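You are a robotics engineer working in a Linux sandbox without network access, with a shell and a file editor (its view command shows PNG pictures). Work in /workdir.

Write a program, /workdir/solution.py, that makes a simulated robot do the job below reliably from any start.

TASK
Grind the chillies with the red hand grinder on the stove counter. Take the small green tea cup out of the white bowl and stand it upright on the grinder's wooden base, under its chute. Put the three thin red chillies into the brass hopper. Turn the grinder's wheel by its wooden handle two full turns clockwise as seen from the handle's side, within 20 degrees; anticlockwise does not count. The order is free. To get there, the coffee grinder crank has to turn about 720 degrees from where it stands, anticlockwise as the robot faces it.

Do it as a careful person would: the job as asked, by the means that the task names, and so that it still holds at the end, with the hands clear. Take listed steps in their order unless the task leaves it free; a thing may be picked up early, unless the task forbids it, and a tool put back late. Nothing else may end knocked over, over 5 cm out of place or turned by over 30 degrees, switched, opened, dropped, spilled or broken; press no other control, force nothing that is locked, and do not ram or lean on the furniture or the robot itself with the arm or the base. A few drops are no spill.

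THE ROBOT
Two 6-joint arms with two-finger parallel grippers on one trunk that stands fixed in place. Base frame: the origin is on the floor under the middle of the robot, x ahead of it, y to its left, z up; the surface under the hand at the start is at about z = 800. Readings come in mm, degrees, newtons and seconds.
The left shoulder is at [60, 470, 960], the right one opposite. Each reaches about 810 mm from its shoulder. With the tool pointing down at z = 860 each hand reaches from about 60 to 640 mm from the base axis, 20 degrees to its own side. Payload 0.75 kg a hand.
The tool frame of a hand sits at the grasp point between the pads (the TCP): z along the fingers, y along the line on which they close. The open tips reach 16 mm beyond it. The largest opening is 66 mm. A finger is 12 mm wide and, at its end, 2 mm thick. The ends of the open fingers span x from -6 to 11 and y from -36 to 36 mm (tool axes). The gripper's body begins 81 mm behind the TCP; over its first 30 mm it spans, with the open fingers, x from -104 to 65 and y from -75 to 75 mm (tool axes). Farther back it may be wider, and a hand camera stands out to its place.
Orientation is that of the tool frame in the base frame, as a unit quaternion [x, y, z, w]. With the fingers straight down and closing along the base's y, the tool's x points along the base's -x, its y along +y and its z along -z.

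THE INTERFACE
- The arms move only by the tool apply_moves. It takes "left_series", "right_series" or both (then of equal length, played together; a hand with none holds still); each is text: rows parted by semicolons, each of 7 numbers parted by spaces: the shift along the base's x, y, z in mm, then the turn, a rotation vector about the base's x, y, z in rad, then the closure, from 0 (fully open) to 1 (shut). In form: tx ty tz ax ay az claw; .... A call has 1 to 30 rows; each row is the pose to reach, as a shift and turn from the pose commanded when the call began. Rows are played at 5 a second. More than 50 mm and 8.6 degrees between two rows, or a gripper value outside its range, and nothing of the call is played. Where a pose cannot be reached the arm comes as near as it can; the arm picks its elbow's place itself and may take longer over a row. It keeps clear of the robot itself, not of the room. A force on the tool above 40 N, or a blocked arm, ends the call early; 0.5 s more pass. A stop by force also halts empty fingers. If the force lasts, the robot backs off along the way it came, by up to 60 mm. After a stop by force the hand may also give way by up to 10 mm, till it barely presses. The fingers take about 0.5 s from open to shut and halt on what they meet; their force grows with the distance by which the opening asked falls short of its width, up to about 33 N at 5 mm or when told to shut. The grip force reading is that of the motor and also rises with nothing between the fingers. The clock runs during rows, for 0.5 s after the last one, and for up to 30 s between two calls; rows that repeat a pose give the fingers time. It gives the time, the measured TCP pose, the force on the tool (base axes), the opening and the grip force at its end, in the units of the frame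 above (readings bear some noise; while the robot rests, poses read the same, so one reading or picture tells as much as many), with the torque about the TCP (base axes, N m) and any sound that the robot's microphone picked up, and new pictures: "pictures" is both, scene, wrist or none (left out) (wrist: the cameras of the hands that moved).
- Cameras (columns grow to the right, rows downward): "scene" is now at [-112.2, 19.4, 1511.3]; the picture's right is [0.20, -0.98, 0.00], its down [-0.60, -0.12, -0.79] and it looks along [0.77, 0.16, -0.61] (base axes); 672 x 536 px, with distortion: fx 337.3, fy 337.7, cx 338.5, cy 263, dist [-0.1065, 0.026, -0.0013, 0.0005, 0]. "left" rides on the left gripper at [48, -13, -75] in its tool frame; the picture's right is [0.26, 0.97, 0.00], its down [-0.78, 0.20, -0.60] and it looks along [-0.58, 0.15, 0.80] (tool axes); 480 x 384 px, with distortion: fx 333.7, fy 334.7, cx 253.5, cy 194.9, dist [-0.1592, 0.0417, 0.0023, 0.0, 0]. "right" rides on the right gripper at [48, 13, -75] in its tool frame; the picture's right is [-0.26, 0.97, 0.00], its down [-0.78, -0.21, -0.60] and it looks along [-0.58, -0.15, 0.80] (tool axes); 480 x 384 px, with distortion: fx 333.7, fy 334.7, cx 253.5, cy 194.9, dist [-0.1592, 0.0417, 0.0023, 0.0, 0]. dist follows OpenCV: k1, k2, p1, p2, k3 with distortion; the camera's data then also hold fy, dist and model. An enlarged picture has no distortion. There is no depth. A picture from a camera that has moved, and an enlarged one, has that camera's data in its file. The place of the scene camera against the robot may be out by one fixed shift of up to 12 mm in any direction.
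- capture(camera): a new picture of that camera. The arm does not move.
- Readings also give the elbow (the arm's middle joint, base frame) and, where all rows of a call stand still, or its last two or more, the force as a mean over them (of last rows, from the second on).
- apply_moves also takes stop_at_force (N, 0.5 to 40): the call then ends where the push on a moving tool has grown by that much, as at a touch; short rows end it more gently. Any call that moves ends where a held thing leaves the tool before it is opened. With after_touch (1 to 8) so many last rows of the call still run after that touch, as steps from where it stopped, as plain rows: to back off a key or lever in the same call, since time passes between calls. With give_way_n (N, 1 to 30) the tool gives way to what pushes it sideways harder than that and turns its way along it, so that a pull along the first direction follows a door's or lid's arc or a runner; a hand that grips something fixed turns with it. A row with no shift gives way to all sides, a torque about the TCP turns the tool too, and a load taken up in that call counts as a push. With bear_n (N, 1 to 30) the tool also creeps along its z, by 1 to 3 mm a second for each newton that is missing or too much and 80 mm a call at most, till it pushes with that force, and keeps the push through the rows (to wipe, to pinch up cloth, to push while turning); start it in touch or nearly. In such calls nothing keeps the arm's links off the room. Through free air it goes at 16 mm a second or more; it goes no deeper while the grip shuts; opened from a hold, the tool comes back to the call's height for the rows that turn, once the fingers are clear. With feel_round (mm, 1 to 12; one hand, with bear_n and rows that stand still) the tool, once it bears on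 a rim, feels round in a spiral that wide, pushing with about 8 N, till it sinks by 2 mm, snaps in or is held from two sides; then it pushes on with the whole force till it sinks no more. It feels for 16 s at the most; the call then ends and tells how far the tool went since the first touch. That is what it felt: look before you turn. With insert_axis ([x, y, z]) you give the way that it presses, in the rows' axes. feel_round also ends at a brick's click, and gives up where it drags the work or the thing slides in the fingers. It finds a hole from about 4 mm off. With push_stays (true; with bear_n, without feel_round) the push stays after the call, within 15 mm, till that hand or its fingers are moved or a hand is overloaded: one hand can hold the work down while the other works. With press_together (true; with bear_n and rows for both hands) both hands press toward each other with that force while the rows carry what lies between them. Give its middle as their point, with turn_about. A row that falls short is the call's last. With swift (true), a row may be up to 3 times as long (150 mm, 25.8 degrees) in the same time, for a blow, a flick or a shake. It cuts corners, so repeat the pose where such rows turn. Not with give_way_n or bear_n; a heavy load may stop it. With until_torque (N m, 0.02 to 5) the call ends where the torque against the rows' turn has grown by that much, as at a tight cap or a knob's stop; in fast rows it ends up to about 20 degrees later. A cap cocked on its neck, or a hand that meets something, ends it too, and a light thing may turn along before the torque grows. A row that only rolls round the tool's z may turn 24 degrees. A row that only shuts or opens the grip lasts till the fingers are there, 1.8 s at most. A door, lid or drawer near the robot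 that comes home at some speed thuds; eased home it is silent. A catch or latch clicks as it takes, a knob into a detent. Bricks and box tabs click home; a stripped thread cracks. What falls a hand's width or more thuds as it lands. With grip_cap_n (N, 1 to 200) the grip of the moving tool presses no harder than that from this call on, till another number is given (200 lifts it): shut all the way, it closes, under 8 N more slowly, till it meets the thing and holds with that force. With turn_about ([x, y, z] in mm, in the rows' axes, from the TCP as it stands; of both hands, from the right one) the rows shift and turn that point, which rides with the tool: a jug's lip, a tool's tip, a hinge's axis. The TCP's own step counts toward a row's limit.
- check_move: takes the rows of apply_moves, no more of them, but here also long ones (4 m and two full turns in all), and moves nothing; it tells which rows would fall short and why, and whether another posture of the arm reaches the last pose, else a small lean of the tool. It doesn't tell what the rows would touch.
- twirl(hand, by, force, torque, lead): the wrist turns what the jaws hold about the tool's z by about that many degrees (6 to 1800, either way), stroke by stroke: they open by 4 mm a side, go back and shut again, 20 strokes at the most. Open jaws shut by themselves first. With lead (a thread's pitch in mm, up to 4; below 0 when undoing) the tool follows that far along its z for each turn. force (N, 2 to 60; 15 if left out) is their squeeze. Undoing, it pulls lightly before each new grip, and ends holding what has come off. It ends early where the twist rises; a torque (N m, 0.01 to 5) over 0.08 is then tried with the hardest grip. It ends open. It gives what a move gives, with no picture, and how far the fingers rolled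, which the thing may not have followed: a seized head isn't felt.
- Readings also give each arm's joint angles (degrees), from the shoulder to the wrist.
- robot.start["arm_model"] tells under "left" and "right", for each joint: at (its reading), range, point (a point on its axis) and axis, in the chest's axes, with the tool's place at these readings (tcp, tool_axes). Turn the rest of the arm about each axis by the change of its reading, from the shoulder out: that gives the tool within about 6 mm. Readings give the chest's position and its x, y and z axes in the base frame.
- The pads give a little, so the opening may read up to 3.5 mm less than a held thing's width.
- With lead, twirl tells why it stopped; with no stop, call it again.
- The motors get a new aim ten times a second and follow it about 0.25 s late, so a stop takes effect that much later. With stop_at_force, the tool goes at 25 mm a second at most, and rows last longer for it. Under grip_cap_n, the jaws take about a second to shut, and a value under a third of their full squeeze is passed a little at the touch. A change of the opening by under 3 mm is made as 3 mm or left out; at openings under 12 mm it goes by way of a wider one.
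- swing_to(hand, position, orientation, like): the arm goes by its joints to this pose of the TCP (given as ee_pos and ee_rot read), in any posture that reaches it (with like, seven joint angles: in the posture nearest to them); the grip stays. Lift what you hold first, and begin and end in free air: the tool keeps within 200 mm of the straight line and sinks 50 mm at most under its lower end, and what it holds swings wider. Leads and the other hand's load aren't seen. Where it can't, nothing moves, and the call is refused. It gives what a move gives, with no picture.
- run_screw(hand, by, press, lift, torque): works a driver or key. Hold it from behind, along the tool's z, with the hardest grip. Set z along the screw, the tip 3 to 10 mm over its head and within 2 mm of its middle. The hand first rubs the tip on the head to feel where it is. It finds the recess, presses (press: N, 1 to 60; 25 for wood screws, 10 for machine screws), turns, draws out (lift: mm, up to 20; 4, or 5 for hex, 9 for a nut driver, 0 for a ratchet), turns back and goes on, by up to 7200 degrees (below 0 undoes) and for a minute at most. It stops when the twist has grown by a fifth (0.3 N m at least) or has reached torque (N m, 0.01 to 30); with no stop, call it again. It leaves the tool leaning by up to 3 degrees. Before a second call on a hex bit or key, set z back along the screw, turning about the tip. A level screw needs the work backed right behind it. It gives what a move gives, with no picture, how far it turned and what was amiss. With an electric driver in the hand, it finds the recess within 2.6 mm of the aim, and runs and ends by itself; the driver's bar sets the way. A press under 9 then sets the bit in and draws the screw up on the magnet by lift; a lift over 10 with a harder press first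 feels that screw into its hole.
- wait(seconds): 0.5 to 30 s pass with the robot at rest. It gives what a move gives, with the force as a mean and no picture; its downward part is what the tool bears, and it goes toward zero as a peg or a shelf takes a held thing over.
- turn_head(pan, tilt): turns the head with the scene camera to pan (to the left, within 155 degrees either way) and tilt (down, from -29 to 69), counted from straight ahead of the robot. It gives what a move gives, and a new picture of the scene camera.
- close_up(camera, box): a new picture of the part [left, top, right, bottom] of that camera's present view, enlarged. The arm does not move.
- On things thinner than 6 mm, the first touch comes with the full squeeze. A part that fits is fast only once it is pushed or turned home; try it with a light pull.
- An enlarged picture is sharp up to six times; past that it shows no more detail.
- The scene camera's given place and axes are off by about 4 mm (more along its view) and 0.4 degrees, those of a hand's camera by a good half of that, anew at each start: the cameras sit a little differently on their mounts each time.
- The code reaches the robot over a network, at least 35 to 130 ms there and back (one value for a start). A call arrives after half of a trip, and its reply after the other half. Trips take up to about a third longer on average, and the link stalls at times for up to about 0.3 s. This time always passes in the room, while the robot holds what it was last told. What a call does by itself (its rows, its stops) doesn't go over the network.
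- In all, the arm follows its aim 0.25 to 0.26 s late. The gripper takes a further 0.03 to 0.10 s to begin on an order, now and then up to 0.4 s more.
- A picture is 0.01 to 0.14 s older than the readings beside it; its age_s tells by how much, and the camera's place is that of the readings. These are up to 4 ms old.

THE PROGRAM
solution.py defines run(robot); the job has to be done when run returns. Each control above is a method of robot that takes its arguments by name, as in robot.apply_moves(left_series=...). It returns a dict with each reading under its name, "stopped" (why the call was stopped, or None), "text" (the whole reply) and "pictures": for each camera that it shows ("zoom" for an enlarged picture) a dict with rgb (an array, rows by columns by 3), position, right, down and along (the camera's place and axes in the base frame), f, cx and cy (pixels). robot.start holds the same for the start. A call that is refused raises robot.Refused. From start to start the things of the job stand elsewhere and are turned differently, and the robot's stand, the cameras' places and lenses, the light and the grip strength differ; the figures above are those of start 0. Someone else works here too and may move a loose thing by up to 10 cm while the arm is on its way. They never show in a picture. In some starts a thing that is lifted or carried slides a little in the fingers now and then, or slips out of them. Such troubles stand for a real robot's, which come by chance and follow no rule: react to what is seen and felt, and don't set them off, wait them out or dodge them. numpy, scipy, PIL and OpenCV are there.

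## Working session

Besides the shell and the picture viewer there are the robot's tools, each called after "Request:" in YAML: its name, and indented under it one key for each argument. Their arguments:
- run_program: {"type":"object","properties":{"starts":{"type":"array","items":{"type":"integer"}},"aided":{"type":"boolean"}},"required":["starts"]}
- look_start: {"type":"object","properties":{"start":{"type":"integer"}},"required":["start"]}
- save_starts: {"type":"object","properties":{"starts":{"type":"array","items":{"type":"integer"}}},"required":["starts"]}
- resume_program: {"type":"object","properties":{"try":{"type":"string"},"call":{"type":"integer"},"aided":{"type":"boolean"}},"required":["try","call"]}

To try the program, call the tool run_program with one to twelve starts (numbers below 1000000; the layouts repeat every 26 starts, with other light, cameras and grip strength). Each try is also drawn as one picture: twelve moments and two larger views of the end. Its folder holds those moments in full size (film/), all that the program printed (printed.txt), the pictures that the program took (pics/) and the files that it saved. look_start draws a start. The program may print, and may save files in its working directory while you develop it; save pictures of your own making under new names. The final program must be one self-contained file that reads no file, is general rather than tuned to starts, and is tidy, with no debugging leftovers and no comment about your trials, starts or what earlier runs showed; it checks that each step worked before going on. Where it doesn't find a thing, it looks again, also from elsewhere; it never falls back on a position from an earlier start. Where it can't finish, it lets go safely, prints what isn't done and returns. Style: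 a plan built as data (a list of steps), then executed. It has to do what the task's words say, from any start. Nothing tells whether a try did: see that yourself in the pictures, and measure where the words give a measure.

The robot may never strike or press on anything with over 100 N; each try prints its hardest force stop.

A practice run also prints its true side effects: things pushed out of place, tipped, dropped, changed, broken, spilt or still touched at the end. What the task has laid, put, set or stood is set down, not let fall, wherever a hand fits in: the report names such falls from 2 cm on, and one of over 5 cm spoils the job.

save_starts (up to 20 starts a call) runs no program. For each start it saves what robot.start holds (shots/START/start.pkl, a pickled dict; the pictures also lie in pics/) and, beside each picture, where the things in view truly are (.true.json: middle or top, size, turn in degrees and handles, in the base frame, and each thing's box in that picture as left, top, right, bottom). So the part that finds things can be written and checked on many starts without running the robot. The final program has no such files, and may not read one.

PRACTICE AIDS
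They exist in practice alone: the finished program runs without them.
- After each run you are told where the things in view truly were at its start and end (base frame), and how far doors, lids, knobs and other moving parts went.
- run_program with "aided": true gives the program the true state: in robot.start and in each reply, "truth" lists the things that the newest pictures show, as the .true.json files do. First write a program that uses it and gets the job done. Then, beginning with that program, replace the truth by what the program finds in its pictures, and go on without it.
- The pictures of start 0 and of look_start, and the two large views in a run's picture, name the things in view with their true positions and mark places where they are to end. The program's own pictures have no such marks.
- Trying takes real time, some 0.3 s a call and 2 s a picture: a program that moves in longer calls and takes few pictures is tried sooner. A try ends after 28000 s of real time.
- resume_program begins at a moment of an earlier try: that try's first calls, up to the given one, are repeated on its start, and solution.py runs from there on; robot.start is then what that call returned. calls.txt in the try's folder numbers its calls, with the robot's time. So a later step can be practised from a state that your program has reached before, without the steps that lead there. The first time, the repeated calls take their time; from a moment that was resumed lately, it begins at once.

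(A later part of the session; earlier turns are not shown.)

```bash
cd /workdir; cat dev/e_arm.py
```

```text
# ---------------------------------------------------------------- the arms

OPENING = 66.0
LOW = np.array([-175.0, -104, 2, -175, -105, -175])
HIGH = np.array([175.0, 70, 178, 175, 126, 175])
UPPER_ARM, FOREARM, HAND = np.array([60.0, 0, 300]), 300.0, 200.0
STRETCH = 598.0


class Kinematics:
    """One arm's geometry, with the errors that its camera has shown so far."""

    SPREAD = np.r_[[9.0] * 3, 1.0, 1.0, 1.2, 2.5, 1.5, 2.5, [1.5] * 3, [0.25] * 3]

    def __init__(self, hand, start):
        model = start["arm_model"][hand]
        self.hand = hand
        self.sign = np.sign(model["axis"][0][2])
        self.shoulder = np.add(start["chest position"], model["point"][1])
        tool, view = Rotation.from_quat(start[hand + "_ee_rot"]).as_matrix(), View(start["pictures"][hand])
        self.lens, self.lens_axes = (view.position - start[hand + "_ee_pos"]) @ tool, view.axes @ tool
        self.rest = np.delete(np.array(start[hand + "_joint angles"], float), 2)
        self.errors = np.zeros(15)
        self.looked, self.sightings = [], []
        self.nudge = np.zeros(3)

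    def chain(self, q):
        """TCP, tool axes, elbow, wrist and forearm axes of the ideal arm."""
        q = np.asarray(q, float)
        upper = turn(2, self.sign * q[..., 0]) @ turn(1, q[..., 1])
        elbow = self.shoulder + upper @ UPPER_ARM
        fore = upper @ turn(1, q[..., 2]) @ turn(2, self.sign * q[..., 3])
        wrist = elbow + FOREARM * fore[..., 2]
        tool = fore @ turn(1, q[..., 4]) @ turn(2, self.sign * q[..., 5])
        return wrist + HAND * tool[..., 2], tool, elbow, wrist, fore

    def links(self, q):
        """The same for the real arm, when its motors read q."""
        tcp, tool, elbow, wrist, fore = self.chain(q + self.errors[3:9])
        shift = self.errors[:3] + self.nudge
        return tcp + shift, tool, elbow + shift, wrist + shift, fore

    def pose(self, q):
        return self.links(q)[:2]

    def solve(self, tcp, tool, flip):
        """Motor angles for true poses, with the wrist bent one way or the other, and their room to spare."""
        w = tcp - self.errors[:3] - self.nudge - HAND * tool[..., 2] - self.shoulder
        span, upper = norm(w), norm(UPPER_ARM)
        lean = np.degrees(np.arctan2(UPPER_ARM[0], UPPER_ARM[2]))

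        def corner(a, b, opposite):
            return np.degrees(np.arccos(np.clip((a * a + b * b - opposite ** 2) / (2 * a * b), -1, 1)))

        shoulder = np.degrees(np.arctan2(norm(w[..., :2]), w[..., 2])) - corner(span, upper, FOREARM) - lean
        elbow = 180 - corner(upper, FOREARM, span) + lean
        m = np.swapaxes(turn(2, bearing(w)) @ turn(1, shoulder + elbow), -1, -2) @ tool
        q = np.stack([self.sign * bearing(w), shoulder, elbow,
                      self.sign * np.degrees(np.arctan2(flip * m[..., 1, 2], flip * m[..., 0, 2])),
                      flip * np.degrees(np.arccos(np.clip(m[..., 2, 2], -1, 1))),
                      self.sign * np.degrees(np.arctan2(flip * m[..., 2, 1], -flip * m[..., 2, 0]))], -1)
        q = q - self.errors[3:9]
        return q, np.minimum(np.minimum(q - LOW, HIGH - q).min(-1), STRETCH - span)

    def nearest(self, tcp, tool, like):
        """The motor angles for one true pose that differ least from like."""
        options = [self.solve(tcp, tool, flip)[0] for flip in (1, -1)]
        return min(options, key=lambda q: np.abs(q - like).sum())

    def camera(self, q, errors):
        """Where the hand's camera is with these errors."""
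        tcp, tool = self.chain(q + errors[3:9])[:2]
        return (tcp + errors[:3] + tool @ (self.lens + errors[9:12]),
                self.lens_axes @ (tool @ rotmat(np.radians(errors[12:]))).T)

    def learn(self, q, view, covariance):
        """Takes in one sighting of the camera's true place, and fits the errors to all of them."""
        slack = np.diag([0.9 ** 2] * 3 + [0.15 ** 2] * 3)
        weight = np.linalg.cholesky(np.linalg.inv(covariance + slack)).T
        self.sightings.append((q, view.position, view.axes, weight))

        def gap(sighting, errors):
            position, axes = self.camera(sighting[0], errors)
            return np.r_[sighting[1] - position, np.degrees(rotvec(sighting[2].T @ axes))]

        def misfit(errors):
            return np.concatenate([s[3] @ gap(s, errors) for s in self.sightings[-40:]] + [errors / self.SPREAD])

        self.errors = least_squares(misfit, self.errors, loss="soft_l1", f_scale=2.0, max_nfev=8).x
        rest = slack @ np.linalg.solve(covariance + slack, gap(self.sightings[-1], self.errors))
        tcp = self.chain(q + self.errors[3:9])[0] + self.errors[:3]
        self.nudge = np.clip(rest[:3] + np.cross(np.radians(rest[3:]), tcp - view.position), -3, 3)

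    def lag(self, q):
        """How far each joint ends from its command, after moving up and after moving down."""
        tcp, _, _, wrist, _ = self.chain(q)
        lever = (norm((tcp - self.shoulder)[:2]) + norm((wrist - self.shoulder)[:2])) / 2
        return (np.array([-0.18, 0.002 * lever - 0.65, -0.17, -0.2, -0.15, -0.25]),
                np.array([0.18, 0.004 * lever + 0.55, 0.68, 0.2, 0.28, 0.25]))


class Arm(Kinematics):
    """Moves one arm so that it truly gets where it is sent."""

    def __init__(self, robot, hand):
        super().__init__(hand, robot.start)
        self.robot = robot
        self.take(robot.start)
        self.command, self.claw = None, 0.0

    def take(self, reply):
        """Reads the arm's state from a reply; the TCP's reading is finer than the joints'."""
        self.reply = reply
        self.read_pose = (np.array(reply[self.hand + "_ee_pos"], float),
                          Rotation.from_quat(reply[self.hand + "_ee_rot"]).as_matrix())
        joints = np.delete(np.array(reply[self.hand + "_joint angles"], float), 2)

        def misfit(q):
            tcp, tool = self.chain(q)[:2]
            return np.r_[tcp - self.read_pose[0], 200 * rotvec(tool @ self.read_pose[1].T), 0.3 * (q - joints)]

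        self.q = least_squares(misfit, joints, max_nfev=6).x
        self.width = reply[self.hand + "_width"]
        self.force = np.array(reply[self.hand + "_force"], float)

    @property
    def tcp(self):
        return self.pose(self.q)[0]

    @property
    def tool(self):
        return self.pose(self.q)[1]

    def swing(self, q):
        """Goes to q joint by joint; this also tells anew what pose is commanded."""
        tcp, tool = self.chain(q)[:2]
        try:
            self.take(self.robot.swing_to(hand=self.hand, position=tcp.tolist(), like=np.insert(q, 2, 0).tolist(),
                                          orientation=Rotation.from_matrix(tool).as_quat().tolist()))
        except self.robot.Refused as refusal:
            raise Trouble(f"the {self.hand} arm cannot swing there: {refusal}")
        self.command = None if self.reply["stopped"] else q

    def hold_still(self):
        if self.command is None:
            self.swing(self.q - np.mean(self.lag(self.q), axis=0))
        if self.command is None:
            raise Trouble(f"the {self.hand} arm is blocked")

    def relax(self):
        """Stops pushing: the pose that the arm has becomes the commanded one."""
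        self.command = None
        self.hold_still()

    def play(self, commands, **options):
        """Plays joint commands as rows, in as many calls as it takes."""
        self.hold_still()
        commands = np.vstack([self.steps(pair, 28.0) for pair in zip([self.command, *commands], commands)])
        for first in range(0, len(commands), 30):
            part = commands[first:first + 30]
            (p0, r0), (p, r) = self.chain(self.command)[:2], self.chain(part)[:2]
            rows = np.c_[p - p0, rotvec(r @ r0.T), np.full(len(part), self.claw)]
            series = ";".join(" ".join(f"{v:.5f}" for v in row) for row in rows)
            try:
                self.take(self.robot.apply_moves(**{self.hand + "_series": series}, pictures="none", **options))
            except self.robot.Refused as refusal:
                raise Trouble(f"the {self.hand} arm cannot move so: {refusal}")
            self.command = None if self.reply["stopped"] else part[-1]
            if self.reply["stopped"]:
                raise Trouble(f"the {self.hand} arm was stopped: {self.reply['stopped']}")

    def steps(self, path, stride):
        """Cuts a path of joint angles into steps in which no part of the hand goes farther than stride."""
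        fine = [path[0]]
        for a, b in zip(path, path[1:]):
            fine += list(np.linspace(a, b, 2 + int(2 * np.abs(b - a).max()))[1:])
        fine = np.array(fine)
        tcp, tool, _, wrist, _ = self.chain(fine)
        spin = norm(rotvec(tool[1:] @ tool[:-1].transpose(0, 2, 1)))
        length = np.max([norm(np.diff(tcp, axis=0)), norm(np.diff(wrist, axis=0)), 200 * spin,
                         3 * np.abs(np.diff(fine, axis=0)).max(1)], axis=0)
        gone = np.r_[0, np.cumsum(length + 1e-6)]
        at = np.linspace(0, gone[-1], 2 + int(gone[-1] / stride))[1:]
        return np.stack([np.interp(at, gone, joint) for joint in fine.T], -1)

    def leads(self, goals, dead=0.03):
        """The commands that bring the sticky joints along these goals."""
        self.hold_still()
        commands, at, lead = [], self.q, self.command - self.q
        for goal in goals:
            up, down = self.lag(goal)
            lead = np.where(goal - at > dead, -up, np.where(goal - at < -dead, -down, lead))
            at = np.where(np.abs(goal - at) > dead, goal, at)
            commands.append(np.clip(at + lead, LOW + 0.3, HIGH - 0.3))
        return commands

    def follow(self, path, stride=20.0, **options):
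        """Goes along a path of joint angles. A nearly straight wrist is passed joint by joint."""
        goals = self.steps([self.q, *path], stride)
        straight = np.abs(goals[:, 4]) < 7
        for part in np.split(np.arange(len(goals)), np.flatnonzero(np.diff(straight)) + 1):
            if straight[part[0]] and np.ptp(np.vstack([self.q, goals[part]])[:, 3]) + 20 * (stride > 15) > 15:
                for i in [*part[2:-1:3], part[-1]]:
                    self.swing(self.leads(goals[i:i + 1])[0])
            else:
                self.play(self.leads(goals[part]), **options)

    def line(self, tcp, tool):
        """Joint angles along the straight way to a true pose."""
        p0, r0 = self.pose(self.q)
        spin, path = rotvec(tool @ r0.T), [self.q]
        for t in np.linspace(0, 1, 2 + int(max(norm(tcp - p0), 200 * norm(spin)) / 8))[1:]:
            path.append(self.nearest(p0 + t * (tcp - p0), rotmat(t * spin) @ r0, path[-1]))
        if norm(self.pose(path[-1])[0] - tcp) > 4 or (path < LOW - 3).any() or (path > HIGH + 3).any():
            raise Trouble(f"the {self.hand} arm does not reach that far")
        return path[1:]

    def settle(self, tcp, tool, within, tries=4):
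        """Corrects what the joints' friction has left over, without pressing hard on what may be in the way."""
        goal = self.nearest(tcp, tool, self.q)
        up, down = self.lag(goal)
        for _ in range(tries):
            if norm(self.tcp - tcp) < within:
                break
            self.hold_still()
            error, lag = goal - self.q, self.q - self.command
            lag = np.where(error > 0, np.clip(lag, up - 0.6, up), np.clip(lag, down, down + 0.6))
            self.play([np.where(np.abs(error) > 0.05, goal - lag, self.command)] * 2)

    def go(self, tcp, tool=None, stride=10.0, within=None, tries=4):
        tool = self.tool if tool is None else tool
        self.follow(self.line(tcp, tool), stride)
        if within:
            self.settle(tcp, tool, within, tries)

    def grip(self, width, cap=200.0):
        """Brings the fingers to that opening, pressing no harder than cap; gives the opening reached."""
        self.hold_still()
        self.claw = 1 - width / OPENING
        self.play([self.command] * (1 if width else 3), grip_cap_n=cap)
        return self.width

    def look(self, counter):
        """A picture of the hand's camera, placed as well as is known; the arm learns from it."""
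        view = View(self.robot.capture(camera=self.hand)["pictures"][self.hand], self)
        view.position, view.axes = self.camera(self.q, self.errors)
        covariance = counter.locate(view, 45 if len(self.sightings) < 3 else 20)
        if covariance is not None:
            self.learn(self.q, view, covariance)
        view.position, view.axes = self.camera(self.q, self.errors)
        view.position = view.position + self.nudge
        self.looked.append(self.q)
        return view
```

```bash
cd /workdir; cat dev/f_world.py
```

```text
# ---------------------------------------------------------------- what is in the way

def hand_balls(hand, width):
    """Balls (x, y, z, radius in tool axes) that cover the fingers, and those that cover the rest of the hand."""
    fingers = [(x, side * (width / 2 + y), z, r) for side in (1, -1) for xs, y, z, r in (
        ((-1, 7), 1.2, 14.5, 1.6), ((-2.5, 8), 3.5, 6, 3.2), ((-5, 8), 6.5, -6, 5.2), ((-8, 10), 10.5, -20, 7.5),
        ((-12, 13), 14, -35, 10), ((-15, 16), 16, -51, 12), ((-9, 10), 16, -66, 12)) for x in xs]
    lens = 14 if hand == "right" else -14
    body = [(x, y, -85, 15) for x in (-8, 9) for y in (-64, -43, -21, 0, 21, 43, 64)]
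    body += [(-25, y, -90, 14) for y in (-28, 0, 28)] + [(17, y, -90, 11) for y in (-28, 0, 28)]
    body += [(-18, 0, -114, 26), (0, 0, -114, 27), (0, 0, -152, 35), (0, 0, -195, 38), (-50, 0, -123, 15)]
    body += [(x, y, z, 17) for x, z in ((-93, -112), (-74, -121)) for y in (-10, 10)]
    body += [(52, lens, -81, 13), (33, lens, -86, 8)]
    return np.array(fingers, float), np.array(body, float)


def arm_balls(links):
    """Balls along the forearm and the upper arm's end, as centres and radii."""
    _, _, elbow, wrist, fore = links
    own = np.array([(-10, 0, -35), (-12, 0, -78), (0, 0, -125), (0, 0, -170), (0, 0, -215), (0, 0, -258), (0, 0, -300)])
    return wrist[..., None, :] + own @ np.swapaxes(fore, -1, -2), np.array([42.0, 44, 33, 30, 30, 36, 48])


def placed(balls, tcp, tool):
    return tcp[..., None, :] + balls[:, :3] @ np.swapaxes(tool, -1, -2)


def body_balls(arm, q):
    """The whole arm at these joint angles, as centres and radii."""
    links = arm.links(q)
    hand = np.vstack(hand_balls(arm.hand, arm.width))
    fore, radii = arm_balls(links)
    upper = np.linspace(arm.shoulder - 100 * UP, arm.shoulder, 3), np.linspace(arm.shoulder, links[2], 9)
    return (np.vstack([placed(hand, *links[:2]), fore, *upper]), np.r_[hand[:, 3], radii, [85] * 3, [50] * 9])


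def ball_shadow(view, centres, radii):
    """Which pixels of a view these balls cover."""
    mask = np.zeros(view.rgb.shape[:2], np.uint8)
    for pixel, radius, depth in zip(view.project(centres), radii, (centres - view.position) @ view.axes[2]):
        if depth > 2 * radius:
            cv2.circle(mask, tuple(map(int, pixel)), int(radius * view.focal[0] / depth), 1, -1)
    return mask


def arm_shadow(view, arms):
    """Which pixels of a view the arms cover; a hand's camera sees only its own fingers."""
    if view.arm:
        fingers = hand_balls(view.arm.hand, view.arm.width)[0]
        halves = (ball_shadow(view, placed(half, *view.arm.pose(view.arm.q)), half[:, 3] + 2)
                  for half in np.split(fingers, 2))
        return np.max([filled(half, pixels_of(half)) for half in halves], axis=0)
    centres, radii = (np.concatenate(v) for v in zip(*(body_balls(arm, arm.q) for arm in arms)))
    return ball_shadow(view, centres, 1.15 * radii + 10)


def filled(mask, pixels):
    """The mask, with the convex hull of these pixels drawn into it."""
    if len(pixels) > 2:
        cv2.fillConvexPoly(mask, cv2.convexHull(np.int32(pixels))[:, 0], 1)
    return mask


def hull_shadow(view, points):
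    """Which pixels of a view the convex hull of these points covers."""
    ahead = (points - view.position) @ view.axes[2] > 15
    return filled(np.zeros(view.rgb.shape[:2], np.uint8), view.project(points[ahead]))


def covers(view, mask, spots):
    """Which spots lie behind a view's mask."""
    return view.touches(mask, view.project(spots))


def grinder_shadow(view, grinder, margin=4.0, board=True):
    """Which pixels of a view the grinder covers, its wheel counted as spoked."""
    mask = np.zeros(view.rgb.shape[:2], np.uint8)

    def cover(points):
        points = grinder.world(points)
        filled(mask, view.project(points[(points - view.position) @ view.axes[2] > 15]))

    def rod(a, b, radius):
        cover(np.vstack([ring(end, radius + margin, 8, axis) for end in (a, b) for axis in range(3)]))

    outline = grinder.BODY + [grinder.THROAT, grinder.RIM]
    for pair in zip(outline, outline[1:]):
        cover(np.vstack([ring(grinder.COLUMN + UP * z, r + margin, 24) for r, z in pair]))
    if board:
        cover(np.array(grid([-1, 1], [-1, 1], [0, 1])).T * (grinder.BASE + margin / 2))
    rim = ring(grinder.HUB, grinder.CRANK, 24, axis=0)
    for a, b in zip(rim, np.roll(rim, 1, 0)):
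        rod(a, b, 7.5)
    for a, b in zip(grinder.CHUTE, grinder.CHUTE[1:]):
        rod(a, b, 13.5)
    rod(grinder.COLUMN + UP * grinder.HUB[2], grinder.HUB, 14)
    for angle in range(0, 360, 12) if grinder.angle is None else [grinder.angle]:
        rod(grinder.crank(angle, 66), grinder.crank(angle, 120), 11.5)
        for spoke in [0] if grinder.angle is None else range(0, 360, 72):
            rod(grinder.HUB, grinder.crank(angle + spoke, grinder.HUB[0]), 6 if spoke else 10)
    return mask


class Clutter:
    """Distance to whatever else stands on the counter.

    All that is not bare stone counts as a block, the higher the farther it lies from bare stone.
    The back of the counter counts as full of tall things wherever it has not been seen."""

    CELL, LEVELS, TALL = 4, np.arange(0, 420, 6.0), 250

    def __init__(self, counter, eye, covered, unseen):
        self.corner = counter.corner
        k = self.CELL
        small = cv2.resize(counter.rgb, None, fx=1 / k, fy=1 / k, interpolation=cv2.INTER_AREA).astype(float) + 2
        rough = ndimage.median_filter(np.abs(counter.grain[::2, ::2]), 11)[::k // 2, ::k // 2]
        unseen = unseen | (ndimage.minimum_filter(counter.known[::k, ::k], 3, mode="constant") == 0)
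        seen = ~unseen & ~covered
        stone = ~unseen & (small.max(-1) < 1.6 * small.min(-1)) & (small.min(-1) > 45) & (rough > 0.025)
        grey = stone & seen
        tone = small / np.median(small[grey], axis=0)
        smooth = ndimage.binary_opening(rough < 0.33 * np.median(rough[grey]), iterations=2)
        other = (tone.max(-1) < 0.3) | (tone.max(-1) > 1.7 * tone.min(-1))
        taken = ndimage.binary_opening(other, iterations=2) | ndimage.binary_dilation(smooth & seen, iterations=3)
        white = tone.min(-1) > 1.55 * ndimage.median_filter(np.where(grey, tone.min(-1), 1), 21)
        self.bare = ndimage.binary_opening(seen & ~taken & ~ndimage.binary_dilation(white), iterations=6)
        spots = level_grid(self.corner + k / 2, seen.shape, k)
        self.find_edge(spots, eye, seen)
        behind = seen & (self.depth(spots) > 60)
        taken = ndimage.binary_closing(np.pad(taken & behind, 4, "edge"), iterations=3)[4:-4, 4:-4]
        dark, stone = (ndimage.binary_opening(mask, iterations=2) for mask in (tone.max(-1) < 0.3, stone))
        taken |= self.squared_off(spots, dark & behind, stone)
        raised = eye + (spots - eye) * (eye[2] - COUNTER) / (eye[2] - COUNTER - 35)
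        cells = ((raised[..., :2] - self.corner) / k - 0.5).astype(np.float32)
        taken = cv2.remap(np.uint8(taken), cells[..., 0], cells[..., 1], cv2.INTER_NEAREST, None, cv2.BORDER_REPLICATE)
        self.build(taken > 0, unseen & ~covered & (self.depth(spots) > 260))

    def squared_off(self, spots, dark, stone):
        """The black hob as a full rectangle; a side of it that is hidden is taken to reach somewhat farther."""
        hob = next(patches(dark, 1200), None)
        if hob is None:
            return False
        depth, along = self.depth(spots), spots[..., :2] @ (self.inward[::-1] * (1, -1))
        front = np.percentile(depth[hob > 0], 0.5)
        left, right = np.percentile(along[(hob > 0) & (depth < front + 130)], [0.3, 99.7])
        beside = along[stone & (depth > front + 15) & (depth < front + 130)]
        left, right = beside[beside < left].max(initial=left - 60), beside[beside > right].min(initial=right + 60)
        return (depth > front) & (along > left) & (along < right)

    def build(self, taken, tall):
        k = self.CELL
        self.height = taken * np.minimum(62 + 0.3 * k * ndimage.distance_transform_edt(taken), 200)
        self.height[tall] = self.TALL
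        self.table = np.full(taken.shape + self.LEVELS.shape, 500, np.float32)
        for top in (*range(62, 201, 9), self.TALL):
            if (self.height >= top).any():
                flat = k * np.maximum(ndimage.distance_transform_edt(self.height < top) - 0.5, 0)
                for row, gaps in zip(self.table, flat):
                    np.minimum(row, np.hypot(gaps[:, None], np.maximum(self.LEVELS - top - 4, 0)), out=row)

    def find_edge(self, spots, eye, seen):
        """The counter's front edge: the longest straight border of the bare stone that faces the robot."""
        soft = ndimage.gaussian_filter(self.bare.astype(float), 4)
        border = self.bare & ~ndimage.binary_erosion(self.bare) & ndimage.binary_erosion(seen, iterations=2)
        if border.sum() < 40:
            raise Trouble("the counter's edge is not in sight")
        points, facing = spots[border][:, :2], bearing(np.stack(np.gradient(soft)[::-1], -1)[border])
        most = 0
        for heading in np.arange(0, 360, 0.5):
            inward = turn(2, heading)[:2, 0]
            depth = (points[np.abs(wrap(facing - heading)) < 35] - eye[:2]) @ inward
            counts = ndimage.gaussian_filter1d(np.histogram(depth, np.arange(100, 1000, 3.0))[0].astype(float), 1.5)
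            if counts.max() > most:
                most, self.inward, self.edge = counts.max(), inward, eye[:2] + (100 + 3 * counts.argmax()) * inward

    def depth(self, points):
        """How far points lie behind the counter's front edge."""
        return (points[..., :2] - self.edge) @ self.inward

    def distance(self, points):
        cell = np.clip(((points[..., :2] - self.corner) / self.CELL).astype(int), 0, self.table.shape[0] - 1)
        level = np.clip(((points[..., 2] - COUNTER) / 6).astype(int), 0, len(self.LEVELS) - 1)
        return self.table[cell[..., 1], cell[..., 0], level]


class World:
    """All that the arms must keep clear of."""

    BACK = 520.0
    DECK = np.array([175.0, 630.0, 840.0])

    def __init__(self, grinder, clutter, arms):
        self.grinder, self.clutter, self.arms = grinder, clutter, arms
        self.bowl, self.cup, self.jars, self.chillies = None, None, [], []
        self.cup_fell = False
        self.chance = np.random.default_rng(0)

    def place_grinder(self, grinder):
        """Gives the grinder a new place; a cup on its board goes with it."""
        if self.cup and self.grinder.over_board(self.cup.foot):
            self.cup = Cup(grinder.world(self.grinder.local(self.cup.foot)), self.cup.axis)
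        self.grinder = grinder

    def supposing(self, grinder):
        """The world as it would be with the grinder elsewhere."""
        world = copy.copy(self)
        world.place_grinder(grinder)
        return world

    def cup_goal(self):
        return Cup(self.grinder.world(Grinder.CUP_SPOT))

    def floor(self, point):
        """The height of what a thing at this place would stand on."""
        if self.bowl and self.bowl.holds(point):
            return COUNTER + Bowl.FLOOR
        return COUNTER + Grinder.BASE[2] * self.grinder.over_board(point)

    def distance(self, points, without=()):
        """Distance of points to the nearest thing; without names those that may be touched."""
        gaps = [self.clutter.distance(points), self.BACK - self.clutter.depth(points),
                to_block(points[..., 0] - self.DECK[0], np.abs(points[..., 1]) - self.DECK[1],
                         points[..., 2] - self.DECK[2]),
                to_block(norm(points[..., :2] + (190, 0)) - 190, points[..., 2] - 2000)]
        gaps += [to_drum(points, jar, 50, jar[2]) for jar in self.jars]
        if "counter" not in without:
            gaps.append(points[..., 2] - COUNTER)
        if "grinder" not in without:
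            gaps.append(self.grinder.distance(points, "handle" not in without))
        if self.bowl and "bowl" not in without:
            gaps.append(self.bowl.distance(points))
        if self.cup and "cup" not in without:
            gaps.append(self.cup.distance(points))
        return np.min(gaps, axis=0)

    def own_room(self, arm, links, hand):
        """How far the hand's body is from its own arm, and the arm from the other one."""
        _, _, elbow, wrist, _ = links
        rear = hand[..., -7:, :]
        down = (elbow - wrist) / FOREARM
        along = np.clip(((rear - wrist[..., None, :]) * down[..., None, :]).sum(-1), 30, FOREARM)
        gaps = [(norm(rear - wrist[..., None, :] - along[..., None] * down[..., None, :]) - 52).min(-1),
                (to_segment(hand, arm.shoulder - 120 * UP, arm.shoulder + 60 * UP) - 120).min(-1)]
        for other in self.arms:
            if other is not arm:
                tcp, _, other_elbow, other_wrist, _ = other.links(other.rest)
                for a, b, radius in ((tcp, other_wrist, 135), (other_wrist, other_elbow, 80),
                                     (other_elbow, other.shoulder, 90)):
                    gaps.append(to_segment(hand[..., ::3, :], a, b).min(-1) - radius)
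        return np.min(gaps, axis=0) + 15

    def clearance(self, arm, q, width, fingers_may=(), load=None, load_may=(), body_may=()):
        """The least distance between the arm at these joint angles and anything else."""
        links = arm.links(q)
        fingers, body = hand_balls(arm.hand, width)
        fore, radii = arm_balls(links)
        hand = placed(body, *links[:2])
        gaps = [(self.distance(placed(fingers, *links[:2]), fingers_may) - fingers[:, 3]).min(-1),
                (self.distance(hand, body_may) - body[:, 3]).min(-1),
                (self.distance(fore, body_may) - radii).min(-1) - 6, self.own_room(arm, links, hand)]
        if load is not None:
            gaps.append((self.distance(placed(load, *links[:2]), load_may) - load[:, 3]).min(-1))
        return np.min(gaps, axis=0)

    def route(self, arm, goal, width, load=None, steady=False):
        """Joint angles that lead the arm to goal with room to spare.

        A load stays above the counter if it can; steady also keeps it low, and level if it can."""
        ends = np.array([arm.q, goal])
        tcps, tools = arm.pose(ends)
        snug = self.clearance(arm, ends, width, load=load)
        chance, level = self.chance, steady and tools[0][2] @ tools[1][2] > 0.95
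        for room, above, count in ((26.0, 40, 300), (16.0, 200, 700), (9.0, 300, 1200)):
            ceiling = tcps[:, 2].max() + above + 150 * (not steady)
            tight = np.minimum(snug, room)
            brink = min(self.clutter.depth(tcps).min() - 8, 45) if load is not None and room > 10 else -np.inf

            def free(q):
                tcp, tool = arm.pose(q)
                away = norm(tcp[:, None] - tcps) + 60 * norm(tool[:, None, :, 0] - tools[:, :, 0])
                need = np.minimum((tight - 1.5 - 0.15 * np.abs(tight) + 0.16 * away).min(1), room)
                good = (self.clearance(arm, q, width, load=load) > need) & (tcp[:, 2] < ceiling)
                good &= self.clutter.depth(tcp) > brink
                return good & (tool[:, 2] @ tools[0][2] > 0.9) if level and room > 10 else good

            def advance(a, b):
                """How far the straight way from a to b is free."""
                steps = arm.steps([a, b], 12.0)
                blocked = np.flatnonzero(~free(steps))
                return b if not len(blocked) else steps[blocked[0] - 2] if blocked[0] > 2 else a

            if advance(ends[0], goal) is goal:
                return [goal]
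            t = np.clip(chance.uniform(-0.3, 1.3, (count, 1)), 0, 1)
            size = chance.uniform(0.2, 1.5, (count, 1))
            detour = size * chance.normal((0, 0, 0.3 * above), (90, 90, 60), (count, 3))
            tcp = tcps[0] + t * (tcps[1] - tcps[0]) + detour
            tool = arm.pose(ends[0] + t * (ends[1] - ends[0]))[1]
            if level and room > 10:
                tool = turn(2, bearing(tool[..., 1]) - bearing(tools[0, :, 1]) + chance.normal(0, 25, count)) @ tools[0]
            else:
                tool = rotmat(size * chance.normal(0, 0.25, (count, 3))) @ tool
            tcp -= tool[:, :, 2] * chance.uniform(0, 70, (count, 1))
            q, spare = (np.concatenate(v) for v in zip(*(arm.solve(tcp, tool, f) for f in set(np.sign(ends[:, 4])))))
            q = q[spare > 1]
            path = join(*ends, chance.permutation(q[free(q)]), advance) if len(q) else None
            if path is not None:
                for _ in range(2):
                    path = shorten([path[0], *arm.steps(path, 45.0)], advance, path)[::-1]
                return path[1:]
        raise Trouble(f"there is no free way for the {arm.hand} arm")


def join(start, goal, aims, advance):
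    """Grows a tree of free legs from each end toward the aims until they meet; gives the way, or None."""
    trees = [[[start]], [[goal]]]

    def grow(tree, aim):
        branch = tree[norm((np.array([b[-1] for b in tree]) - aim) * (1.0, 1.0, 0.8, 0.4, 0.5, 0.3)).argmin()]
        tip = advance(branch[-1], aim)
        if tip is not branch[-1]:
            tree.append(branch + [tip])
        return branch + [tip]

    for number, aim in enumerate(aims):
        one = grow(trees[number % 2], aim)
        if one[-1] is not one[-2]:
            other = grow(trees[1 - number % 2], one[-1])
            if other[-1] is one[-1]:
                return (one + other[-2::-1])[::1 - 2 * (number % 2)]
    return None


def shorten(stations, advance, otherwise):
    """Leaves out the stations of a way that can be skipped."""
    path, here = [stations[0]], 0
    while here < len(stations) - 1:
        ahead = range(len(stations) - 1, here, -1)
        here = next((i for i in ahead if advance(path[-1], stations[i]) is stations[i]), None)
        if here is None:
            return otherwise
        path.append(stations[here])
    return path
```

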